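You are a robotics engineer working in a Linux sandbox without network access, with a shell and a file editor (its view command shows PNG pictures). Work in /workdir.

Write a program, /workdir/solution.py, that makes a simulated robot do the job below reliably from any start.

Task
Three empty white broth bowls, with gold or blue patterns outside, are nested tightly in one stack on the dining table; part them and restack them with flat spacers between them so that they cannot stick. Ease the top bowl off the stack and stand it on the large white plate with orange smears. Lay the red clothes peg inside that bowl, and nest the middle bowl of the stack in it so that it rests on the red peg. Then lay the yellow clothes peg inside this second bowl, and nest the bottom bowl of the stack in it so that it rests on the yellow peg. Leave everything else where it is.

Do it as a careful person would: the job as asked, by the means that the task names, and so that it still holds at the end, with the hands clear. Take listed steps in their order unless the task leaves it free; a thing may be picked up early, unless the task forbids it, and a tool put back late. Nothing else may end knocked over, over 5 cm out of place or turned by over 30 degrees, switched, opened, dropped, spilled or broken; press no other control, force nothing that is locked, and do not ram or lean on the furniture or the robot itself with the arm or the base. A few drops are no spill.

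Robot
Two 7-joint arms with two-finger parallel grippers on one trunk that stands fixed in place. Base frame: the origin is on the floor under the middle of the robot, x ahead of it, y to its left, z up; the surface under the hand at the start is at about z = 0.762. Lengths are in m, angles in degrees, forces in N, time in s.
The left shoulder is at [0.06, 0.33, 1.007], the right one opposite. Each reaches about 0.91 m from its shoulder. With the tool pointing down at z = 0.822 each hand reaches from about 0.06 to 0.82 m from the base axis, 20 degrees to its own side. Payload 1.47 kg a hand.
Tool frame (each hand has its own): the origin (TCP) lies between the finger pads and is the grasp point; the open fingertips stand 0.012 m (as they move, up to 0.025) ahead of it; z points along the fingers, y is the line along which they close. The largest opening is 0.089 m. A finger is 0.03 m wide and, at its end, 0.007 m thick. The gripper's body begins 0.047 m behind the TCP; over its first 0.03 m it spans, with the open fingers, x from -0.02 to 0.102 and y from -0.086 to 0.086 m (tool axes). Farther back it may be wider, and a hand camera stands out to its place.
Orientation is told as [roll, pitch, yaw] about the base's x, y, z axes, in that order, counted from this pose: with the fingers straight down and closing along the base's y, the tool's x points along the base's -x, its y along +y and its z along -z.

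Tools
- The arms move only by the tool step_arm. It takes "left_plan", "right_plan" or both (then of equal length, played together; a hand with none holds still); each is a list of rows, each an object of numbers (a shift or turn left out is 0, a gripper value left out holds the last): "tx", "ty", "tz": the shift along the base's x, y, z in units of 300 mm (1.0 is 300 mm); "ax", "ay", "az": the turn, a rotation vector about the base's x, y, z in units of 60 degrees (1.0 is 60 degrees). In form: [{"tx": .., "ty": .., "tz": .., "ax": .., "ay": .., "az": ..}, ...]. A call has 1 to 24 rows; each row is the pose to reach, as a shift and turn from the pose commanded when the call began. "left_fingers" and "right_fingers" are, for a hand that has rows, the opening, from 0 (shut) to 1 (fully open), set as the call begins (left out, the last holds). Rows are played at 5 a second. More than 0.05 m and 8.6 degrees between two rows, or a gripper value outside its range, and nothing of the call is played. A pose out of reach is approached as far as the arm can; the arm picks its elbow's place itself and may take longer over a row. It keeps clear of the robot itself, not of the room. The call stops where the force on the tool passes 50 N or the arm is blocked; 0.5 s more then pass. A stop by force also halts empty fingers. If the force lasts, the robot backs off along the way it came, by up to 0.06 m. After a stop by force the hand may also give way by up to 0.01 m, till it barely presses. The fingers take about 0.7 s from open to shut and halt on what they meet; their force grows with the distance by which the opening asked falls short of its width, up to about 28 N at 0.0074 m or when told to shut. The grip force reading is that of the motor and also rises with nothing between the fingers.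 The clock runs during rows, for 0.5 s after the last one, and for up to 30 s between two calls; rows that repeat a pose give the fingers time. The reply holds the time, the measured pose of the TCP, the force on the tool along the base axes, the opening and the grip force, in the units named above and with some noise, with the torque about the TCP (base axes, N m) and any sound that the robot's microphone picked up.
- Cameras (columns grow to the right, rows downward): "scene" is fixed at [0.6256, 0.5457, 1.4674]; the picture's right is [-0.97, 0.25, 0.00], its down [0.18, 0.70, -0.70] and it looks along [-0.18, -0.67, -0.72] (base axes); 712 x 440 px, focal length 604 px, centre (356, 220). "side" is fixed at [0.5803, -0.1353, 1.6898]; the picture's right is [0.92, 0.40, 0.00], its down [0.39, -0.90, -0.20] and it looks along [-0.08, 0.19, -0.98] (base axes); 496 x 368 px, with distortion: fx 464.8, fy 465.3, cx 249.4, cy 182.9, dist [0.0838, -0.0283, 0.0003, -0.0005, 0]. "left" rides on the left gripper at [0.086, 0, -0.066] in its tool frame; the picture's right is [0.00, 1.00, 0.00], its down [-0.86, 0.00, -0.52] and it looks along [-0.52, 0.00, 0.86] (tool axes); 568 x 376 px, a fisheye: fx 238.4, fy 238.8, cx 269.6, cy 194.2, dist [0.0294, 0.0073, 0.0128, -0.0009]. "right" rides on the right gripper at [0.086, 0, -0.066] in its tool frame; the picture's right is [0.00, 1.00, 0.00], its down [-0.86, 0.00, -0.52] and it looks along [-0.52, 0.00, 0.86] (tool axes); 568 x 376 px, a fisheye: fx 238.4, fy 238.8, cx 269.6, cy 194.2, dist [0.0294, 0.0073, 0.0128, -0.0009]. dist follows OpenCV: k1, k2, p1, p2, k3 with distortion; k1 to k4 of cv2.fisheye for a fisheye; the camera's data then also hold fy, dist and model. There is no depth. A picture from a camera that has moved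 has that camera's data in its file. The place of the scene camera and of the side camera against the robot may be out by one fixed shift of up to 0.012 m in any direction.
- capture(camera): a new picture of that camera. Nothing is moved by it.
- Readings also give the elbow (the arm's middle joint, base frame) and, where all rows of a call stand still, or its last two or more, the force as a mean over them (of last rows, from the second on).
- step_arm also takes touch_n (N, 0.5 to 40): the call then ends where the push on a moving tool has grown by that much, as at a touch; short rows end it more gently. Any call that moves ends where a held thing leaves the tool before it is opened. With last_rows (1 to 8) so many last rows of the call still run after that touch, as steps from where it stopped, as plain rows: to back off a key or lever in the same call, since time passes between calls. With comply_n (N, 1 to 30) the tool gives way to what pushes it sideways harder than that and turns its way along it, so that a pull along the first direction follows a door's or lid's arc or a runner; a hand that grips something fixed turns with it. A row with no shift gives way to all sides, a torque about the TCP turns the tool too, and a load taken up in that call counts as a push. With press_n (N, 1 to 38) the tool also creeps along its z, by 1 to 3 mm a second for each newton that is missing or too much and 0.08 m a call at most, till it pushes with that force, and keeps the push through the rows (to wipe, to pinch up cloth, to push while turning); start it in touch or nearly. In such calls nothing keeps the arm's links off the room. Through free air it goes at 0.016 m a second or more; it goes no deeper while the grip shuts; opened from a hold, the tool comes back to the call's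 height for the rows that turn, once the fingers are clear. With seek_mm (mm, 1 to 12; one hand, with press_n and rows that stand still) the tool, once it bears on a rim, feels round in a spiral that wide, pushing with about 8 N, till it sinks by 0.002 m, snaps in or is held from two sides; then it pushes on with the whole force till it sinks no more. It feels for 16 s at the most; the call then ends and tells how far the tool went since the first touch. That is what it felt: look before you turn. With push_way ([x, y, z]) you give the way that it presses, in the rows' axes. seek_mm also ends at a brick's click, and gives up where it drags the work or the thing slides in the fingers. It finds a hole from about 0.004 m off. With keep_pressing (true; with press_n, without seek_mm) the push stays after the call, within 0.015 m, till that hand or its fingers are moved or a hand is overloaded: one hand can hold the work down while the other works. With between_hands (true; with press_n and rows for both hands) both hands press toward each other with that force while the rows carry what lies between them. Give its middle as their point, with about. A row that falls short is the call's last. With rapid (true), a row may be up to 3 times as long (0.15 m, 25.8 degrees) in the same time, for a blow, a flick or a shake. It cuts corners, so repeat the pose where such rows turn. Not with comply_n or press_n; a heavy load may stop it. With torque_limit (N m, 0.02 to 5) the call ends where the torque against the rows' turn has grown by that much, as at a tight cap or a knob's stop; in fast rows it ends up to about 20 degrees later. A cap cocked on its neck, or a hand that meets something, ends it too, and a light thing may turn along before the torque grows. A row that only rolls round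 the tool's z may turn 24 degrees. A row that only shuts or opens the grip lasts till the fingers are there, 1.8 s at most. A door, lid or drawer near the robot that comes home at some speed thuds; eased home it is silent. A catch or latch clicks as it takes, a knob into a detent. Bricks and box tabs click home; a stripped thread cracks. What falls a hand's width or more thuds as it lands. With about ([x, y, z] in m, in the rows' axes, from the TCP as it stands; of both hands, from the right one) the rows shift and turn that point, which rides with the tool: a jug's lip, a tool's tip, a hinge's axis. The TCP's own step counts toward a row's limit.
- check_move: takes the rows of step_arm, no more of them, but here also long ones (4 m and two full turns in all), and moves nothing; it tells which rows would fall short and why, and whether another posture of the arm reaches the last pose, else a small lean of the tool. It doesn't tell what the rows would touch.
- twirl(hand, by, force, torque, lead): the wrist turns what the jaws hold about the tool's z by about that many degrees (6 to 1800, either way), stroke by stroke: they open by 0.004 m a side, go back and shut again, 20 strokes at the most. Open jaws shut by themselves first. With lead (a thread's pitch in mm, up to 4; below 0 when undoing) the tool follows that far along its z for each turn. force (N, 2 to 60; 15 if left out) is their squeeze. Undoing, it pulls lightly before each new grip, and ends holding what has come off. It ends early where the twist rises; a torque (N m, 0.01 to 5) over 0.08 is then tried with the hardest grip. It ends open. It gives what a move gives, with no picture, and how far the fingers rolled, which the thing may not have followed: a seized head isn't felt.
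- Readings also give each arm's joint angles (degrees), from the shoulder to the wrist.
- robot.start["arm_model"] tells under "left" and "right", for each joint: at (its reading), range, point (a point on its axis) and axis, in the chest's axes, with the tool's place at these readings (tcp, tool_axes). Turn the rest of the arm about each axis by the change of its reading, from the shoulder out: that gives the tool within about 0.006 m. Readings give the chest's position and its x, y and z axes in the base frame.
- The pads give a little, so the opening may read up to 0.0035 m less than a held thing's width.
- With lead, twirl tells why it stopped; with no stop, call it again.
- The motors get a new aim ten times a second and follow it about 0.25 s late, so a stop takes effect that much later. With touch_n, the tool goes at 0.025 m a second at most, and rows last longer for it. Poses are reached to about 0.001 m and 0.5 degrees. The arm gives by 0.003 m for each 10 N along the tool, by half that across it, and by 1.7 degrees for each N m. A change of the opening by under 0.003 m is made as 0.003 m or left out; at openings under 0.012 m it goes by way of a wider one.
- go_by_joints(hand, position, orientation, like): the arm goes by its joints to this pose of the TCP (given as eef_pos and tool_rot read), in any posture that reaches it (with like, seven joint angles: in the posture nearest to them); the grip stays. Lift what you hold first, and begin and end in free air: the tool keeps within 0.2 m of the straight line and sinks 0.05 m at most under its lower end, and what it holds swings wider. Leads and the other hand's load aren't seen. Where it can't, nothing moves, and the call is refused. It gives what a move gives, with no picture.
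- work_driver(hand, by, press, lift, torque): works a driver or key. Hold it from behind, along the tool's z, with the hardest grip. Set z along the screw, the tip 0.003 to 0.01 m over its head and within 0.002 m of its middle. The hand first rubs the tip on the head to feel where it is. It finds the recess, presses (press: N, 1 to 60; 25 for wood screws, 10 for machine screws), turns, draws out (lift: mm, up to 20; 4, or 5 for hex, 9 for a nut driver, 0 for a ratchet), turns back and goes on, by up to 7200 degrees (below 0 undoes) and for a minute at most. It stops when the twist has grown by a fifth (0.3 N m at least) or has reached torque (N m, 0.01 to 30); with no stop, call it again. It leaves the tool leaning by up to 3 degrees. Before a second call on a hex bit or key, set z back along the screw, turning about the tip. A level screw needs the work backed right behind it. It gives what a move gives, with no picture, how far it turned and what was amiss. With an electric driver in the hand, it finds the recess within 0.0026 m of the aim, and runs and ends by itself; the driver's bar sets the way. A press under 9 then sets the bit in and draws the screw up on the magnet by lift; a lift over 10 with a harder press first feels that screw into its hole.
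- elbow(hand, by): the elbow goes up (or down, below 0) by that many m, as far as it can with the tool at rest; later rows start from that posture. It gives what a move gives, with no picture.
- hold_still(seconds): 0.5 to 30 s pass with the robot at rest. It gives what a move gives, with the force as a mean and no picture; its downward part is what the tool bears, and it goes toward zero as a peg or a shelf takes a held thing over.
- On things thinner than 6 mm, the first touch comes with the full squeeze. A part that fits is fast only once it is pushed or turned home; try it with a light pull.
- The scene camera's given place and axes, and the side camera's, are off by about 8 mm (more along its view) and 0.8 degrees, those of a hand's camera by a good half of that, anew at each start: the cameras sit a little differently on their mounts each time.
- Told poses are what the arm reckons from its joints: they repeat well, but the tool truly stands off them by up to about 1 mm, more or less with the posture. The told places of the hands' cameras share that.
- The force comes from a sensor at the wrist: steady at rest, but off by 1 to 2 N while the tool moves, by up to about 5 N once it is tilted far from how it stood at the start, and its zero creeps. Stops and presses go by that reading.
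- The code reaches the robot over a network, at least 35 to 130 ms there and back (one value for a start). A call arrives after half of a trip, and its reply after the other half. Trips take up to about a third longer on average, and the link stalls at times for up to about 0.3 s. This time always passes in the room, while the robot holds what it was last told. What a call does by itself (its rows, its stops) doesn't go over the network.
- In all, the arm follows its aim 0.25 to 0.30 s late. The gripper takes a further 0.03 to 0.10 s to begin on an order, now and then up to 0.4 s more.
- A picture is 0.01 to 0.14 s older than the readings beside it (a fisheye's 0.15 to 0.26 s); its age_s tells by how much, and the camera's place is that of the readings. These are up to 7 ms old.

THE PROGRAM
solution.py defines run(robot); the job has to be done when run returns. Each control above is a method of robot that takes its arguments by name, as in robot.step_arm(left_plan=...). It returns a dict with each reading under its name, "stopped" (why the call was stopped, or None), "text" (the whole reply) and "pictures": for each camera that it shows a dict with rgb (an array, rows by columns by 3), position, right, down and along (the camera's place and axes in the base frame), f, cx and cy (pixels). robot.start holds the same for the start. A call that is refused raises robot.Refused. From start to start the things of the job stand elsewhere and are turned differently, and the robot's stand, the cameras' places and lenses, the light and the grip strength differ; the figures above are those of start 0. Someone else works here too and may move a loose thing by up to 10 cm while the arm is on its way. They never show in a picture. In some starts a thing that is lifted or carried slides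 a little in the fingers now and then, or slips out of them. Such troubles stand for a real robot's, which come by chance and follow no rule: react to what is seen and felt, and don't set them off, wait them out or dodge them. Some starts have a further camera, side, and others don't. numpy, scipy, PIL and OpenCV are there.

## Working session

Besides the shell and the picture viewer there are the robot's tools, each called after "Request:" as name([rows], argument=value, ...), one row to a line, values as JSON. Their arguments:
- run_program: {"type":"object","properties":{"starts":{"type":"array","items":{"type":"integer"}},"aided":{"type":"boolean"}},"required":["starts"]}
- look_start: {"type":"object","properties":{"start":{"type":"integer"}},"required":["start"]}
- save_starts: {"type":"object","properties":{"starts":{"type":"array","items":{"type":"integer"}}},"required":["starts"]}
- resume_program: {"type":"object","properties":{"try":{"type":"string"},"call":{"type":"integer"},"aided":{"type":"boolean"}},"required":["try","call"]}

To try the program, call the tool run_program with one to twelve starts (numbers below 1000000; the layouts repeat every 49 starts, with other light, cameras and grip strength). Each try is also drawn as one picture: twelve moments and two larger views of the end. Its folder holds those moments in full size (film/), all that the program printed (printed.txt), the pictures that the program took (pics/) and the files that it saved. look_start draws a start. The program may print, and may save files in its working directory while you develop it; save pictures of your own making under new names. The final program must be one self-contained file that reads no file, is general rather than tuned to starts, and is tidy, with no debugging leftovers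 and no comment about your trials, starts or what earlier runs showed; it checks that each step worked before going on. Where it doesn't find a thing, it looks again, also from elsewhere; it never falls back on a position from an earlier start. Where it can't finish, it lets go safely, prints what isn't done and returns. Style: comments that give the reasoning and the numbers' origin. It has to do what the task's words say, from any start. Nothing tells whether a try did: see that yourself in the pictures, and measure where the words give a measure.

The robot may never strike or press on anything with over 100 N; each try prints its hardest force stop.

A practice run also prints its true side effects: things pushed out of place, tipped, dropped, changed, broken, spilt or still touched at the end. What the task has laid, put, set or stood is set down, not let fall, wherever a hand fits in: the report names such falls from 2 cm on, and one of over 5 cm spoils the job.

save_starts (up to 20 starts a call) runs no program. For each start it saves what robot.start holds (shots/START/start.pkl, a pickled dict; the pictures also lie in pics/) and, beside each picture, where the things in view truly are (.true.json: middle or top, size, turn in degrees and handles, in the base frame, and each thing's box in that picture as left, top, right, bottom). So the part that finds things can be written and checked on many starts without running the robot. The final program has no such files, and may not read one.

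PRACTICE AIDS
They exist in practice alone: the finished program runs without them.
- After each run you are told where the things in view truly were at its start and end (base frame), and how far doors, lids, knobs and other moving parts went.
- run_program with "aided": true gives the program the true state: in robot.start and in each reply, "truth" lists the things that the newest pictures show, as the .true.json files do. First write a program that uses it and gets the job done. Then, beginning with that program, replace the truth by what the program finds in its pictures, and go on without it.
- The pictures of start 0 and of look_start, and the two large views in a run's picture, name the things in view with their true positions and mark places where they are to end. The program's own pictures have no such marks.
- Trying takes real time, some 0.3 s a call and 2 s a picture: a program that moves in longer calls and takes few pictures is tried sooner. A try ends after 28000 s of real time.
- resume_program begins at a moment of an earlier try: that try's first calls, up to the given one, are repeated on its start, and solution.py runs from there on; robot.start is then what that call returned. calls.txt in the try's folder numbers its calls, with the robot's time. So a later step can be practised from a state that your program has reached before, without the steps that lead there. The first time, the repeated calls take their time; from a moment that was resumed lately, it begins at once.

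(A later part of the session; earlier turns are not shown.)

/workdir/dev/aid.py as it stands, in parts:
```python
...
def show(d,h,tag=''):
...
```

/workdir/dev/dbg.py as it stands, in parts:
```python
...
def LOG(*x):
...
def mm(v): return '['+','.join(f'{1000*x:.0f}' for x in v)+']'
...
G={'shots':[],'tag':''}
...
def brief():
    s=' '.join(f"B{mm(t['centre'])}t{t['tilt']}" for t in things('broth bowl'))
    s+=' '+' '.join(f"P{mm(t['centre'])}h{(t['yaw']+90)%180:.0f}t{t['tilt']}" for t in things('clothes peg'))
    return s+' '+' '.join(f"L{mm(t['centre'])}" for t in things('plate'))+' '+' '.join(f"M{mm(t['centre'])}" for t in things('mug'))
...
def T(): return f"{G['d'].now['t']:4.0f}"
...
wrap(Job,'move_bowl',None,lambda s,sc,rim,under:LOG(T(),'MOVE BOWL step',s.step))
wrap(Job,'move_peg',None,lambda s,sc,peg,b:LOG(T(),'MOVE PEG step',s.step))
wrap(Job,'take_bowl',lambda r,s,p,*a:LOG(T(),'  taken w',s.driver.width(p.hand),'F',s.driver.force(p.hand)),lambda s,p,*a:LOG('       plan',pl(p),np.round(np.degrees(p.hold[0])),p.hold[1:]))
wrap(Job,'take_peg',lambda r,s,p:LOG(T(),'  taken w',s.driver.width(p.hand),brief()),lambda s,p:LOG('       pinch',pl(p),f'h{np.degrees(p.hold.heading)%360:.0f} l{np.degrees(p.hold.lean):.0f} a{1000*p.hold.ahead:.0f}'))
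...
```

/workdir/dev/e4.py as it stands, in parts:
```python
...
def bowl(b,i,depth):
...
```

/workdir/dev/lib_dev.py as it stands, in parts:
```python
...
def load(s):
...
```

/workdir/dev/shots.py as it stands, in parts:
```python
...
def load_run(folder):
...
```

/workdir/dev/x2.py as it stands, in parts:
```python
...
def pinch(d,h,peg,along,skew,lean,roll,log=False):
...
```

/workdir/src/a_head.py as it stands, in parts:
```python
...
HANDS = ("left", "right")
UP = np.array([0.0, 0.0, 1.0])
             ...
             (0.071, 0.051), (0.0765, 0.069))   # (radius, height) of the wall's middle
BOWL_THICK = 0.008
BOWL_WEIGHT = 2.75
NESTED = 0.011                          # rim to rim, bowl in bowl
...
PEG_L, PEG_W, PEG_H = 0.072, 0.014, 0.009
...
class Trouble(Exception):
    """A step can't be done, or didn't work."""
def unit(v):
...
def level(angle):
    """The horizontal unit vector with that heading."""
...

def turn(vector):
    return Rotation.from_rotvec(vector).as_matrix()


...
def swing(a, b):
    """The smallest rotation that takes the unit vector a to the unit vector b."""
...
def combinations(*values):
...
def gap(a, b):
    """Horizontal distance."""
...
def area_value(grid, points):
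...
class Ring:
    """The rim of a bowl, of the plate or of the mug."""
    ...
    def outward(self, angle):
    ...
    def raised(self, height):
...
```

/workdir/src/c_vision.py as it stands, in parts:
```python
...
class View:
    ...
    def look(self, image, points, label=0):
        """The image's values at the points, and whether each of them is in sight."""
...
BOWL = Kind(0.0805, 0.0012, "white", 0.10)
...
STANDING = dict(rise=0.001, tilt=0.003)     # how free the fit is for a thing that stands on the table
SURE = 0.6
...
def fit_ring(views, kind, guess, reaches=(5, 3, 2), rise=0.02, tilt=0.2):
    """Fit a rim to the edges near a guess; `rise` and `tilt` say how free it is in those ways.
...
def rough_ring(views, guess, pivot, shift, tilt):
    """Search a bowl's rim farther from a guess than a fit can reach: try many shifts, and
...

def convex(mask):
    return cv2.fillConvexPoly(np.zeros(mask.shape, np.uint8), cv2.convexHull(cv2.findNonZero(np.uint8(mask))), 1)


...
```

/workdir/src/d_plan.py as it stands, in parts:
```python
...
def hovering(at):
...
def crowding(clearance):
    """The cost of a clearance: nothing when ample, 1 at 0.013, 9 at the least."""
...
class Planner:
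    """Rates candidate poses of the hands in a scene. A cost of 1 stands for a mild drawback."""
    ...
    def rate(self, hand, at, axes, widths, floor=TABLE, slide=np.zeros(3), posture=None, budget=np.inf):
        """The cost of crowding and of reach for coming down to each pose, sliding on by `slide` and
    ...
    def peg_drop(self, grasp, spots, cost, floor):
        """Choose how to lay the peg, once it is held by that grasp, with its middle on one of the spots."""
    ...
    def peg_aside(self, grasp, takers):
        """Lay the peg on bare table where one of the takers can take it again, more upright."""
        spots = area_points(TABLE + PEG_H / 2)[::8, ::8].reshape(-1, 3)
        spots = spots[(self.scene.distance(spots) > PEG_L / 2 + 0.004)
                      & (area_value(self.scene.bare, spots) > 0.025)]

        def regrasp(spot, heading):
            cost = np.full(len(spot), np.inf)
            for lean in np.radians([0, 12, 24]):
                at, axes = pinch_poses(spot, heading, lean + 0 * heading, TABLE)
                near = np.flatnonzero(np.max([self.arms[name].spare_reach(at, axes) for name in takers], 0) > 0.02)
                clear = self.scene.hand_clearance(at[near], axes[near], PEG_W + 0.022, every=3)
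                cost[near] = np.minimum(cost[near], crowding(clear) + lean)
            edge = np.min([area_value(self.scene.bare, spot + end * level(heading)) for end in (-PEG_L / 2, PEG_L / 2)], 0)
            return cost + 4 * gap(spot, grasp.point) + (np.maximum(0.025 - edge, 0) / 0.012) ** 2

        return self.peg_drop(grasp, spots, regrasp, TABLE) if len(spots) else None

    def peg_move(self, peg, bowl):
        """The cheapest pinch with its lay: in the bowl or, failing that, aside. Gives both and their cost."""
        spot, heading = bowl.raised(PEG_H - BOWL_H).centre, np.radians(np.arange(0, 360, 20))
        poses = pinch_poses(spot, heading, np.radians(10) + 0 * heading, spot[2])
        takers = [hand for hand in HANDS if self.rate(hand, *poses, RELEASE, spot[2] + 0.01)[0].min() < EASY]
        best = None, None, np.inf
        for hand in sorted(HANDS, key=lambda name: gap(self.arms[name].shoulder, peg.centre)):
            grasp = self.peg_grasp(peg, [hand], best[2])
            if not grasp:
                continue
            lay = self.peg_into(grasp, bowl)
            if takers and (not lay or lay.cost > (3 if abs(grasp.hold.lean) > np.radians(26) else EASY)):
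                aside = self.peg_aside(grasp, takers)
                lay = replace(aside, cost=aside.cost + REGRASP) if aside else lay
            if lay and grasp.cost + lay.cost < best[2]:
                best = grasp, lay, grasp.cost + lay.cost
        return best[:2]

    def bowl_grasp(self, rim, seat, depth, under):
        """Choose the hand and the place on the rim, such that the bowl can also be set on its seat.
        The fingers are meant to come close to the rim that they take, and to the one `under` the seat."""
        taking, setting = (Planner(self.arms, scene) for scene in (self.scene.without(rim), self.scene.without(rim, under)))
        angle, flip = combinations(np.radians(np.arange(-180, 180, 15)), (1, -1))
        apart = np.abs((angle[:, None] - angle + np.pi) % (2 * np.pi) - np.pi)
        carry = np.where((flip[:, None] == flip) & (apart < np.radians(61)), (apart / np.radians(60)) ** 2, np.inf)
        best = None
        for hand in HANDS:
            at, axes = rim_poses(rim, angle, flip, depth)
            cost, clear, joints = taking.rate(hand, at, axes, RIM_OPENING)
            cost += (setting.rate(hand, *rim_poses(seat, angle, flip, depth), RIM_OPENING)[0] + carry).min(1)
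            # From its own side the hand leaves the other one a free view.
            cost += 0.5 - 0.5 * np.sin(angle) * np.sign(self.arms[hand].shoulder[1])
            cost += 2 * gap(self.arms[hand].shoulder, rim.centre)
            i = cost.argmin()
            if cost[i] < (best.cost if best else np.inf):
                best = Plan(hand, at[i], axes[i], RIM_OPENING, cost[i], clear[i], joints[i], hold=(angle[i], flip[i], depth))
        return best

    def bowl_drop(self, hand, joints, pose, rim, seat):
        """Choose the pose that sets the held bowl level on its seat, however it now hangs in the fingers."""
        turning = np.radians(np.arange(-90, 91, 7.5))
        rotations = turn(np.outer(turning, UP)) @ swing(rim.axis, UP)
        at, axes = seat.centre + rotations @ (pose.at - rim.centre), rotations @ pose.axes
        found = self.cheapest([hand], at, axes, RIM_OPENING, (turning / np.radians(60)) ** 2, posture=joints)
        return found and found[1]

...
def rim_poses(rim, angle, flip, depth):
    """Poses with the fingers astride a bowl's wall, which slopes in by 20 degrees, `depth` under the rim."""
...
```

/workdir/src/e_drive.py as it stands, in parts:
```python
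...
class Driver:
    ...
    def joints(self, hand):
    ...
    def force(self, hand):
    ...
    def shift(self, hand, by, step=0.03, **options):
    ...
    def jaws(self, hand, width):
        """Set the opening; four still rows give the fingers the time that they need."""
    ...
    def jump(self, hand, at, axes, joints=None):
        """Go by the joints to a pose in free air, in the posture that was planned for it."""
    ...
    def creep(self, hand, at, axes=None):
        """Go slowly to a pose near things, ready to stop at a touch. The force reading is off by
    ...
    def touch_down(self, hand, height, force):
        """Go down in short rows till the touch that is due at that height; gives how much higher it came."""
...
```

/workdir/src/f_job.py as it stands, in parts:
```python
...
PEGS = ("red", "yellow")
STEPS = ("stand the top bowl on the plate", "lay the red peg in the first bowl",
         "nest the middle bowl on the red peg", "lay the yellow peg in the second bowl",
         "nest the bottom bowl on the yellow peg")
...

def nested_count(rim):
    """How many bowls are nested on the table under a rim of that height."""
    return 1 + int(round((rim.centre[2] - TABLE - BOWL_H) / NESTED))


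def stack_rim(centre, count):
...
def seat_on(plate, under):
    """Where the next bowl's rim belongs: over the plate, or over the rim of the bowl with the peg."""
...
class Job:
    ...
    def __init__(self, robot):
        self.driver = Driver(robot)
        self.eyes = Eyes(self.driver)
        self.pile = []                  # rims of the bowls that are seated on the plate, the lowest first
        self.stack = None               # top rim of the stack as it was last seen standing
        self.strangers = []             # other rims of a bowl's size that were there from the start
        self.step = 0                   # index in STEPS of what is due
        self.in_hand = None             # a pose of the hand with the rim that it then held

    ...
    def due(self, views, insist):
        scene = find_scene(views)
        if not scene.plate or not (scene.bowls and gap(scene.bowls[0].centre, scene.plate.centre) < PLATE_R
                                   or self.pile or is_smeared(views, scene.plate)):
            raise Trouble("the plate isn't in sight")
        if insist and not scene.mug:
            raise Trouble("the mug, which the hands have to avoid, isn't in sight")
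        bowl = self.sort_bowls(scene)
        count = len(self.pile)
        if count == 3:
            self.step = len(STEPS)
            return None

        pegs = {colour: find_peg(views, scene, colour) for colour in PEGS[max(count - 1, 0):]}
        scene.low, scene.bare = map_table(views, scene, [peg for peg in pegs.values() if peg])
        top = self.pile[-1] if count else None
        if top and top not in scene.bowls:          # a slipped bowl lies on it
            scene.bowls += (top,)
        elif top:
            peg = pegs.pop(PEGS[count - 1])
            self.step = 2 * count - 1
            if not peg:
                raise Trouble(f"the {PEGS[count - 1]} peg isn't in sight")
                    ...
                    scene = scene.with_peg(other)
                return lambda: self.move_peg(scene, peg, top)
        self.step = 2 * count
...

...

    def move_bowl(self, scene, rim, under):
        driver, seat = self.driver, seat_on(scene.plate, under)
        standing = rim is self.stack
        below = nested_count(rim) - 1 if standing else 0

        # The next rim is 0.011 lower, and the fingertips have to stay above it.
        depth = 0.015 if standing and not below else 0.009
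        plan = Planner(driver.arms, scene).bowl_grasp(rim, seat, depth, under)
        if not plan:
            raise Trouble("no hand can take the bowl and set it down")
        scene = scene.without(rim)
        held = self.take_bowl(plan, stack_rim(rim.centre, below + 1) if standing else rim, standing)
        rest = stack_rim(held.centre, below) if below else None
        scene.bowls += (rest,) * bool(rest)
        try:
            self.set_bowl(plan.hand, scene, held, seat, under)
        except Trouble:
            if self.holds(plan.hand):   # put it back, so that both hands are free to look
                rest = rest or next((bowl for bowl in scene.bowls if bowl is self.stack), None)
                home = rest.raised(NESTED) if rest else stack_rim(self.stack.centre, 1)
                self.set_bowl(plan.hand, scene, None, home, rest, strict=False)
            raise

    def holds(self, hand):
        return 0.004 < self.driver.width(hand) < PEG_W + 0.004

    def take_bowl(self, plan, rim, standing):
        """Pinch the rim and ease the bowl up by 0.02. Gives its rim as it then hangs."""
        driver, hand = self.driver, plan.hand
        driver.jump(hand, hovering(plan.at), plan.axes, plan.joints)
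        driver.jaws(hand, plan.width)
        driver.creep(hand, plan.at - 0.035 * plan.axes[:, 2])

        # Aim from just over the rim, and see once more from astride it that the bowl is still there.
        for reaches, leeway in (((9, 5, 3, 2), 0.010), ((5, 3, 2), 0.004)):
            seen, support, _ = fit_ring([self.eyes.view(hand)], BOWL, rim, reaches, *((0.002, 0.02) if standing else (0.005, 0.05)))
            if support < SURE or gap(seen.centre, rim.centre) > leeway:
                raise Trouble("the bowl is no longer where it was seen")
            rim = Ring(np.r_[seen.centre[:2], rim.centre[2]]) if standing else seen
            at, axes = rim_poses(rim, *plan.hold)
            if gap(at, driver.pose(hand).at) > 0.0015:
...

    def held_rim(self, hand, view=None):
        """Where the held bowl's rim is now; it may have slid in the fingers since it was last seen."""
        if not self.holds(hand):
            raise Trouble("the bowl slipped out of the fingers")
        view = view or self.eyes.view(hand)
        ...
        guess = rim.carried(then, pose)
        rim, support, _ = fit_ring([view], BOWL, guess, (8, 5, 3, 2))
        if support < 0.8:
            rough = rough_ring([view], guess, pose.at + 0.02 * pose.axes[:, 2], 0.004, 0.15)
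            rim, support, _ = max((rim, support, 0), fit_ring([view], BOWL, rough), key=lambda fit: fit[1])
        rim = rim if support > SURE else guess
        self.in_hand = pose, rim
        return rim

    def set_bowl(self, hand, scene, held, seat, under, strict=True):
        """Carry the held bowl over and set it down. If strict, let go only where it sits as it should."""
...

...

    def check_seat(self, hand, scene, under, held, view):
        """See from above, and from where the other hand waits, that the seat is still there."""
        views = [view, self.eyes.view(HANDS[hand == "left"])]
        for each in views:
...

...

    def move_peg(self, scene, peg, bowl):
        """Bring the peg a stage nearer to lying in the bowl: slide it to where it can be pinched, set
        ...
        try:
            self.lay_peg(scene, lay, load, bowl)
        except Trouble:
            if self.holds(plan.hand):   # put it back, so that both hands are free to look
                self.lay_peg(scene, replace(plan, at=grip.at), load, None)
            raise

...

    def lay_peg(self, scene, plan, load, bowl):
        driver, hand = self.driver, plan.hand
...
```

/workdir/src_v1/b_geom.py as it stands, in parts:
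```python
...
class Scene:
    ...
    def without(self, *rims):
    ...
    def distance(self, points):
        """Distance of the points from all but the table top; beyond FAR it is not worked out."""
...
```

View /tmp/m.png

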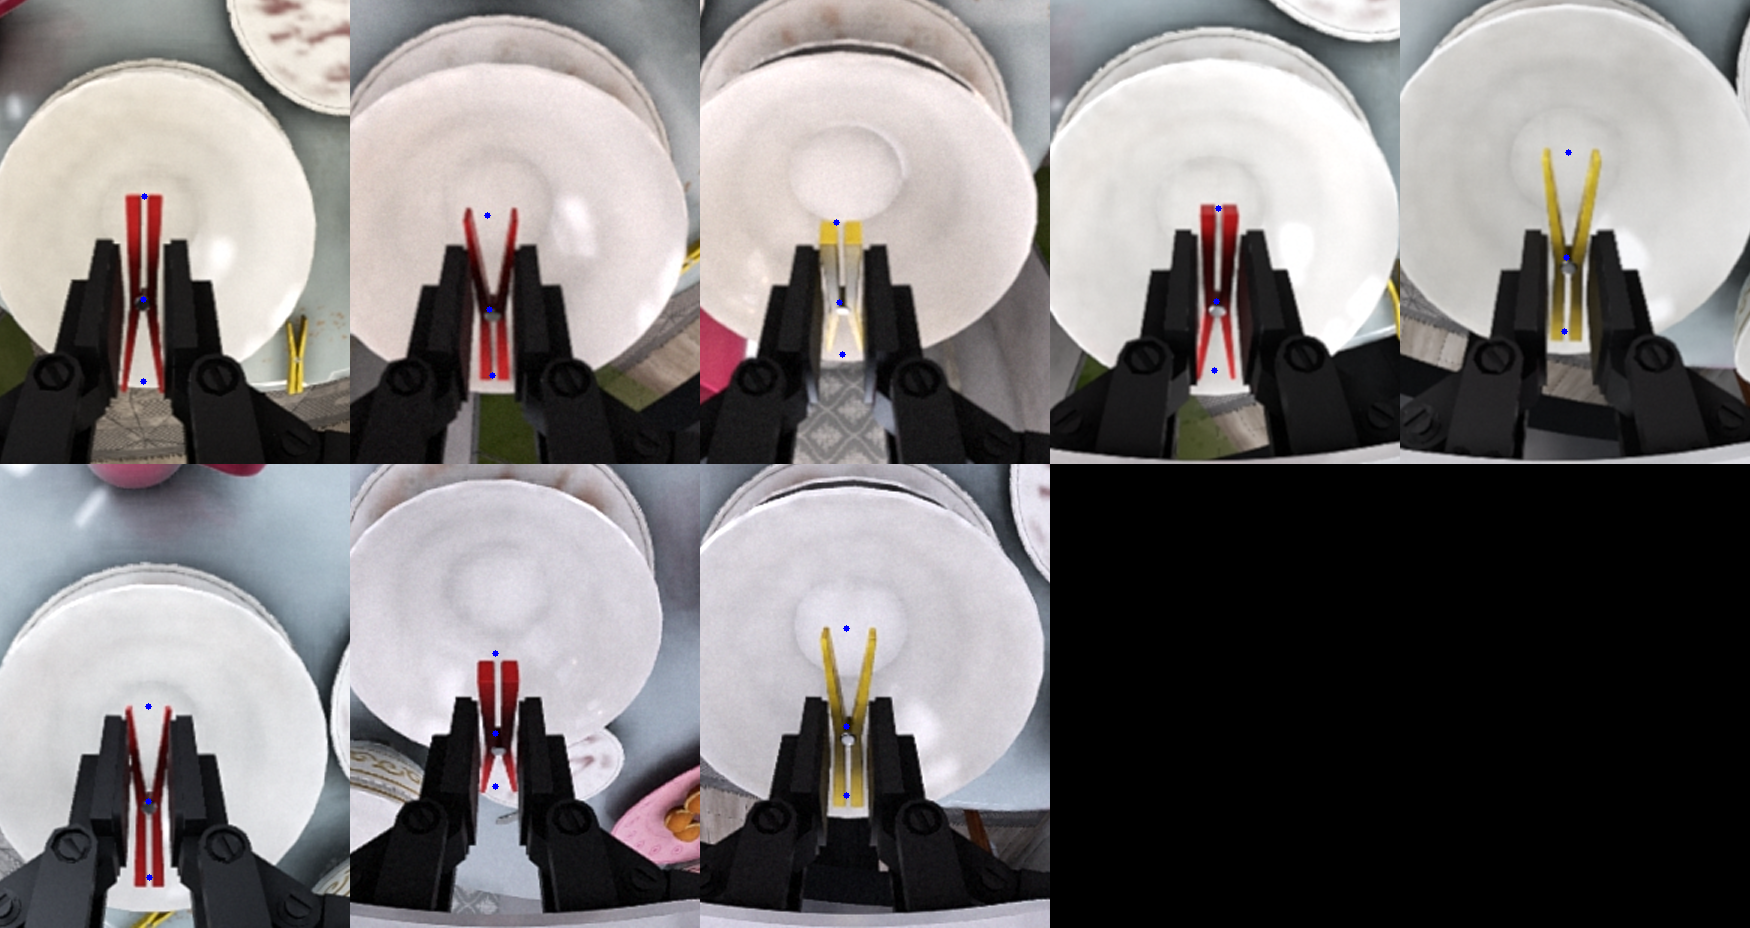

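```bash
cd /workdir && python - <<'EOF'
def sub(path,old,new):
    s=open(path).read(); assert s.count(old)==1,(path,old[:60],s.count(old)); open(path,'w').write(s.replace(old,new))
def cut(path,begin,end,new):
    s=open(path).read(); a=s.index(begin); b=s.index(end,a); open(path,'w').write(s[:a]+new+s[b:])
sub('src/a_head.py','''BOWL_THICK = 0.008
''','''BOWL_THICK = 0.008                      # as the fingers read it at a rib; the flats between the ribs read 0.003
RIBS = np.radians(36)                   # the wall has ten sides; bowls nest deepest rib in rib
''')
sub('src/a_head.py','''def turn(vector):''','''def wrapped(angle, period=2 * np.pi):
    return (angle + period / 2) % period - period / 2


def turn(vector):''')
P='src/d_plan.py'
cut(P,'    def bowl_grasp(','        best = None\n        for hand in HANDS:\n            at, axes = rim_poses','''    def bowl_grasp(self, rim, seat, ribs, depth, under):
        """Choose the hand and the rib, such that the bowl can also be set on its seat; `ribs` holds a rib's
        heading here and there. The fingers are meant to come close to this rim and to the one `under` the seat."""
        taking = Planner(self.arms, self.scene.without(rim))
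        setting = Planner(self.arms, self.scene.without(rim, under))
        around, flip = combinations(np.arange(0, 2 * np.pi, RIBS), (1, -1))
        angle, seat_angle = ribs[0] + around, ribs[1] + around
        apart = np.abs(wrapped(angle[:, None] - seat_angle))
        carry = np.where((flip[:, None] == flip) & (apart < 2.5 * RIBS), (apart / np.radians(60)) ** 2, np.inf)
''')
sub(P,"rim_poses(seat, angle, flip, depth)","rim_poses(seat, seat_angle, flip, depth)")
cut(P,'    def bowl_drop(','        rotations = turn(np.outer','''    def bowl_drop(self, hand, joints, pose, rim, seat, rib):
        """Choose the pose that sets the held bowl level on its seat, however it now hangs in the fingers,
        with the rib that is held in line with the given one."""
        out = swing(rim.axis, UP) @ (pose.at - rim.centre)
        turning = wrapped(rib - np.arctan2(out[1], out[0]), RIBS) + RIBS * np.arange(-2, 3)
''')
cut(P,"            edge = np.min([area_value(self.scene.bare, spot + end","        return self.peg_drop(grasp, spots, regrasp",'''            line = spot + np.linspace(-0.5, 0.5, 5)[:, None, None] * PEG_L * level(heading)
            room = np.min([self.scene.distance(line + rise * UP) for rise in (0, 0.05, 0.1)], (0, 1)) - PEG_W
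            edge = area_value(self.scene.bare, line).min(0)
            return cost + crowding(room) + 4 * gap(spot, grasp.point) + (np.maximum(0.025 - edge, 0) / 0.012) ** 2

''')
sub('src/c_vision.py','''def convex(mask):''','''def peg_overhang(view, colour, end, along):
    """How much farther than expected a held peg's end on the camera's side sticks out; 0 if that doesn't show.
    Seen from above against a white bowl, the end's lower edge is where the colour stops."""
    offsets, across = np.arange(-0.02, 0.0201, 0.0005), unit(np.cross(UP, along))
    points = (end - PEG_H / 2 * np.cross(along, across) + offsets[:, None, None] * along
              + np.arange(-0.009, 0.0091, 0.0005)[:, None] * across)
    profile = view.look(view.colours[colour], points)[0].max(1)
    falls = profile[:-4] - profile[4:]
    return offsets[2:-2][falls.argmax()] if falls.max() > 0.15 else 0.0


def convex(mask):''')

P='src/f_job.py'
sub(P,'''        self.step = 0                   # index in STEPS of what is due
''','''        self.rib = -np.pi / 2           # heading of a rib of the stack: a mere guess, till one is felt
        self.pile_rib = None
        self.step = 0                   # index in STEPS of what is due
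''')
sub(P,"return lambda: self.move_peg(scene, peg, top)","return lambda: self.move_peg(scene, PEGS[count - 1], peg, top)")
cut(P,"    def move_bowl(","    def held_rim(",'''    def move_bowl(self, scene, rim, under):
        driver, seat = self.driver, seat_on(scene.plate, under)
        standing = rim is self.stack
        below = nested_count(rim) - 1 if standing else 0

        # The next rim is 0.011 lower, and the fingertips have to stay above it.
        depth = 0.012 if standing and not below else 0.0085
        ribs = self.rib, self.pile_rib if under else self.rib
        plan = Planner(driver.arms, scene).bowl_grasp(rim, seat, ribs, depth, under)
        if not plan:
            raise Trouble("no hand can take the bowl and set it down")
        scene = scene.without(rim)
        rim, rib = self.take_bowl(scene, plan, stack_rim(rim.centre, below + 1) if standing else rim)
        self.rib = rib if standing else self.rib
        self.pile_rib = self.pile_rib if under else rib
        rest = stack_rim(rim.centre, below) if below else None
        scene.bowls += (rest,) * bool(rest)
        try:
            self.set_bowl(plan.hand, scene, seat, self.pile_rib, under)
        except Trouble:
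            if self.holds(plan.hand):   # put it back, so that both hands are free to look
                rest = rest or next((bowl for bowl in scene.bowls if bowl is self.stack), None)
                home = rest.raised(NESTED) if rest else stack_rim(self.stack.centre, 1)
                self.set_bowl(plan.hand, scene, home, self.rib, rest, strict=False)
            raise

    def holds(self, hand):
        return 0.002 < self.driver.width(hand) < PEG_W + 0.004

    def check_bowl(self, hand, rim):
        """Make sure that a bowl is still there: close up or, where that shows white on white, from the other hand."""
        for name, least in ((hand, 0.42), (other_hand(hand), SURE)):
            seen, support, sight = fit_ring([self.eyes.view(name)], BOWL, rim, (6, 4, 2), **STANDING)
            if support > least and sight > 0.3 and gap(seen.centre, rim.centre) < 0.007:
                return
        raise Trouble("the bowl is no longer where it was seen")

    def take_bowl(self, scene, plan, rim):
        """Pinch the rim and ease the bowl up by 0.02. Gives the rim as it stood and the heading of the pinch."""
        driver, hand, (angle, flip, depth) = self.driver, plan.hand, plan.hold
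        driver.jump(hand, hovering(plan.at), plan.axes, plan.joints)
        driver.jaws(hand, plan.width)
        for back in (0.035, 0):
            driver.creep(hand, plan.at - back * plan.axes[:, 2])
            self.check_bowl(hand, rim)

        # On a flat of the wall the bowl would sag and slip, so feel for a rib. Shutting beside one pushes
        # the hand toward it; shutting on the next bowl as well pulls the hand down.
        for tries_left in range(4, -1, -1):
            driver.rest()
            empty, grip = driver.force(hand), driver.pose(hand)
            driver.jaws(hand, 0)
            push, width = driver.force(hand) - empty, driver.width(hand)
            double = width > BOWL_THICK + 0.0017 or push[2] < -1.6 and nested_count(rim) > 1 and rim.tilt == 0
            if self.holds(hand) and not double and (width > BOWL_THICK - 0.0012 or tries_left < 2):
                break
            missed = not self.holds(hand)
            driver.jaws(hand, plan.width)
            if missed or not tries_left:
                raise Trouble("the fingers didn't shut on one rim")
            seen, support, _ = fit_ring([self.eyes.view(hand)], BOWL, rim, (12, 8, 5, 3, 2), **STANDING)
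            rim = Ring(np.r_[seen.centre[:2], rim.centre[2]], rim.axis) if support > SURE else rim
            step = np.interp(width, [0.0033, 0.0067], [RIBS / 2, RIBS / 5]) * (not double)
            step *= 1 if push @ rim.outward(angle + np.pi / 2) > 0 else -1
            angles, depth = angle + np.array([step, step - np.sign(step) * RIBS, 0]), depth - 0.0015 * double
            poses = rim_poses(rim, angles, flip, depth)
            costs = Planner(driver.arms, scene).rate(hand, *poses, plan.width, posture=driver.joints(hand))[0]
            best = np.argmin(costs + [0, 3, 6])
            angle = angles[best]
            driver.creep(hand, poses.at[best], poses.axes[best])

        self.in_hand = grip, rim
        driver.shift(hand, 0.02 * rim.axis, step=0.003)
        driver.rest()
        if self.holds(hand) and empty[2] - driver.force(hand)[2] > 1.4 * BOWL_WEIGHT:
            driver.touch_down(hand, grip.at[2], 2 * BOWL_WEIGHT)
            driver.jaws(hand, plan.width)
            raise Trouble("the next bowl came up with it")
        return rim, angle

''')
sub(P,'''        rim, support, _ = fit_ring([view], BOWL, guess, (8, 5, 3, 2))
        if support < 0.8:
            rough = rough_ring([view], guess, pose.at + 0.02 * pose.axes[:, 2], 0.004, 0.15)
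            rim, support, _ = max((rim, support, 0), fit_ring([view], BOWL, rough), key=lambda fit: fit[1])
''','''        rim, support, _ = fit_ring([view], BOWL, guess, (8, 5, 3, 2), 0.005, 0.05)
        if support < 0.85:
            rough = rough_ring([view], guess, pose.at + 0.02 * pose.axes[:, 2], 0.004, 0.15)
            other, better, _ = fit_ring([view], BOWL, rough, (5, 3, 2), 0.005, 0.05)
            rim, support = (other, better) if better > support + 0.08 else (rim, support)
''')
sub(P,"def set_bowl(self, hand, scene, held, seat, under, strict=True):","def set_bowl(self, hand, scene, seat, rib, under, strict=True):")
sub(P,"pose, rim, seat)\n        centres","pose, rim, seat, rib)\n        centres")
sub(P,'self.eyes.view(HANDS[hand == "left"])','self.eyes.view(other_hand(hand))')
sub(P,'''def nested_count(rim):''','''def other_hand(hand):
    return HANDS[hand == HANDS[0]]


def nested_count(rim):''')
sub(P,"def move_peg(self, scene, peg, bowl):","def move_peg(self, scene, colour, peg, bowl):")
sub(P,'''            self.lay_peg(scene, lay, load, bowl)
''','''            self.lay_peg(scene, lay, load, colour, bowl if gap(lay.point, bowl.centre) < 0.01 else None)
''')
sub(P,"self.lay_peg(scene, replace(plan, at=grip.at), load, None)","self.lay_peg(scene, replace(plan, at=grip.at), load, colour, None)")
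cut(P,"    def lay_peg(","        if not self.holds(hand):\n            raise Trouble(\"the peg slipped",'''    def lay_peg(self, scene, plan, load, colour, bowl):
        """Carry the held peg over and lay it down, in the bowl if one is given."""
        driver, hand, at = self.driver, plan.hand, plan.at
        self.carry(hand, scene, plan, load, 0.025)
        if bowl:
            views = [self.eyes.view(hand), self.eyes.view(other_hand(hand))]
            seen, support, sight = fit_ring(views, BOWL, bowl, **STANDING)
            if sight > 0.4 and (support < 0.5 or gap(seen.centre, bowl.centre) > 0.007):
                raise Trouble("the bowl is no longer where it was seen")

            # Off the middle one end would ride up the floor, and the next bowl would lean on it.
            pose = driver.pose(hand)
            back, end = pose.at + load[0][[0, -1]] @ pose.axes.T
            along = unit(end - back)
            at = at - np.clip(peg_overhang(views[0], colour, end, along), -0.009, 0.009) * along * [1, 1, 0]
        driver.creep(hand, at + 0.016 * UP, plan.axes)
        high = driver.touch_down(hand, at[2], 1.5)
''')
D='dev/dbg.py'
sub(D,"lambda s,sc,peg,b:LOG(T(),'MOVE PEG","lambda s,*a:LOG(T(),'MOVE PEG")
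sub(D,"lambda r,s,p,*a:LOG(T(),'  taken w',s.driver.width(p.hand),'F',s.driver.force(p.hand)),lambda s,p,*a:","lambda r,s,sc,p,*a:LOG(T(),'  taken w',s.driver.width(p.hand),'F',s.driver.force(p.hand),'rib',np.round(np.degrees(r[1]))),lambda s,sc,p,*a:")
sub(D,"np.round(np.degrees(p.hold[0])),p.hold[1:]))","np.round(np.degrees(p.hold[0])),int(p.hold[1]),p.hold[2]))\nwrap(Driver,'jaws',lambda r,s,h,w:w==0 and LOG(T(),'  shut',s.width(h),np.round(s.force(h)-G['f0'],1)),lambda s,h,w:G.update(f0=s.force(h)))\nwrap(globals(),'peg_overhang',lambda r,*a:LOG('       overhang',round(1000*r,1)))")
sub(D,"""f"B{mm(t['centre'])}t{t['tilt']}" for""","""f"B{mm(t['centre'])}t{t['tilt']}y{t['yaw']:.0f}" for""")
EOF
python dev/build.py dbg; cat > /tmp/a.py <<'EOF'
import sys; sys.path.insert(0,'/workdir/dev')
from shots import *
for run in sorted(glob.glob('runs/01[34]*')):
    D,view,n=load_run(run)
    for k,v in enumerate(D['views']):
        h=v['hand']; w=v['now'][h+'_width']
        if v['tag']!='tour' and 0.012<w<0.02:
            V=view(k); P=min([b for b in V.truth if b['name']=='clothes peg'],key=lambda b:np.linalg.norm(b['centre']-V.pose.at))
            d=level(np.radians(P['yaw']+90)); d*=np.sign(d@V.pose.axes[:,0])
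            col='red' if P['centre'][2]<0.875 or k==24 or k==60 else 'yellow'
            print(run,k,P['tilt'],col,[round(1000*(peg_overhang(V,col,P['centre']+(0.036+o)*d,d)+o),1) for o in (-0.006,0,0.006)])
EOF
python /tmp/a.py; (python dev/offl.py 1 4 9 10 17 23 29 33 37 44 > /tmp/o0.txt 2>&1 &  python dev/offl.py 5 12 19 24 26 30 32 35 38 40 > /tmp/o1.txt 2>&1; wait); sort -n /tmp/o0.txt /tmp/o1.txt | sed 's/drag([^)]*)/D/g; s/| Y.*//' | cut -c1-230
```

```text
1773 lines
runs/013_start1 24 6 red [np.float64(-0.5), np.float64(-0.5), np.float64(-0.5)]
runs/013_start3 18 1 red [np.float64(0.0), np.float64(0.0), np.float64(0.0)]
runs/013_start3 38 8 yellow [np.float64(-3.5), np.float64(-3.5), np.float64(-3.5)]
runs/014_start13 39 0 red [np.float64(-0.5), np.float64(-0.5), np.float64(-0.5)]
runs/014_start13 59 2 yellow [np.float64(-1.0), np.float64(-1.0), np.float64(-1.0)]
runs/014_start22 30 3 red [np.float64(-1.5), np.float64(-1.5), np.float64(-1.5)]
runs/014_start4 60 6 red [np.float64(-6.5), np.float64(-6.5), np.float64(-6.5)]
runs/014_start4 80 2 yellow [np.float64(-2.0), np.float64(-2.0), np.float64(-2.0)]
1 R  pinch(l c5.4 cl17 l56 w48) aside(c5.1 cl20 z0.90) pinch(l c0.5 cl18 l16 w36) in(c0.4 cl15 z0.89) 
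4 R  D D D pinch(r c4.2 cl20 l44 w48) aside(c3.1 cl20 z0.83) pinch(r c0.3 cl18 l8 w36) in(c0.1 cl16 z0.89) 
5 R  D D D pinch(r c5.6 cl15 l48 w32) aside(c3.2 cl24 z0.83) pinch(r c0.3 cl23 l16 w36) in(c0.1 cl16 z0.89) 
9 R  pinch(r c4.3 cl15 l44 w60) aside(c3.2 cl19 z0.83) pinch(r c0.3 cl17 l8 w36) in(c0.1 cl16 z0.89) 
10 R  D pinch(l c5.6 cl14 l60 w36) aside(c6.9 cl22 z0.91) pinch(l c0.8 cl17 l16 w36) in(c0.6 cl17 z0.89) 
12 R  pinch(r c5.3 cl14 l48 w72) aside(c3.0 cl22 z0.83) pinch(r c0.3 cl17 l8 w36) in(c0.1 cl16 z0.89) 
17 R  pinch(l c3.8 cl17 l44 w52) aside(c3.4 cl14 z0.81) pinch(l c1.0 cl22 l24 w44) in(c0.6 cl17 z0.90) 
19 R  D pinch(l c6.8 cl13 l60 w60) aside(c5.1 cl18 z0.90) pinch(l c0.7 cl16 l16 w44) in(c0.4 cl15 z0.89) 
23 R  pinch(l c5.2 cl12 l60 w40) aside(c8.4 cl13 z0.86) pinch(r c1.0 cl24 l24 w44) in(c0.6 cl17 z0.89) 
24 R  pinch(l c4.0 cl22 l56 w56) aside(c5.2 cl24 z0.90) pinch(l c0.6 cl17 l16 w36) in(c0.4 cl15 z0.89) 
26 R  D pinch(l c5.8 cl15 l60 w44) aside(c4.3 cl18 z0.87) pinch(r c0.2 cl24 l8 w40) in(c0.1 cl16 z0.88) 
29 R  pinch(l c4.8 cl16 l56 w36) aside(c5.7 cl14 z0.91) pinch(l c0.7 cl16 l16 w44) in(c0.4 cl15 z0.89) 
30 R  D pinch(l c6.1 cl14 l48 w56) aside(c4.7 cl18 z0.89) pinch(l c0.5 cl18 l16 w36) in(c0.4 cl15 z0.89) 
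32 R  D pinch(l c6.2 cl13 l64 w36) aside(c6.4 cl17 z0.90) pinch(r c0.7 cl18 l12 w40) in(c0.7 cl18 z0.89) 
33 R  pinch(l c5.0 cl14 l28 w28) aside(c2.4 cl24 z0.81) pinch(l c0.6 cl22 l4 w52) in(c0.2 cl16 z0.88) 
35 R  D pinch(l c6.4 cl14 l60 w56) aside(c10.8 cl22 z0.91) pinch(l c0.8 cl17 l12 w36) in(c0.6 cl18 z0.89) 
37 R  pinch(r c3.7 cl18 l48 w40) aside(c2.3 cl18 z0.81) pinch(l c1.0 cl18 l12 w60) in(c0.0 cl17 z0.88) 
38 R  D pinch(l c5.9 cl11 l52 w32) aside(c5.2 cl18 z0.89) pinch(l c0.7 cl16 l16 w44) in(c0.4 cl15 z0.89) 
40 R  pinch(l c3.7 cl16 l56 w44) aside(c4.8 cl23 z0.88) pinch(l c1.1 cl15 l16 w36) in(c0.6 cl17 z0.89) 
44 R  pinch(l c4.6 cl16 l52 w72) aside(c3.9 cl16 z0.83) pinch(r c0.1 cl24 l4 w36) in(c0.1 cl16 z0.88) 
```

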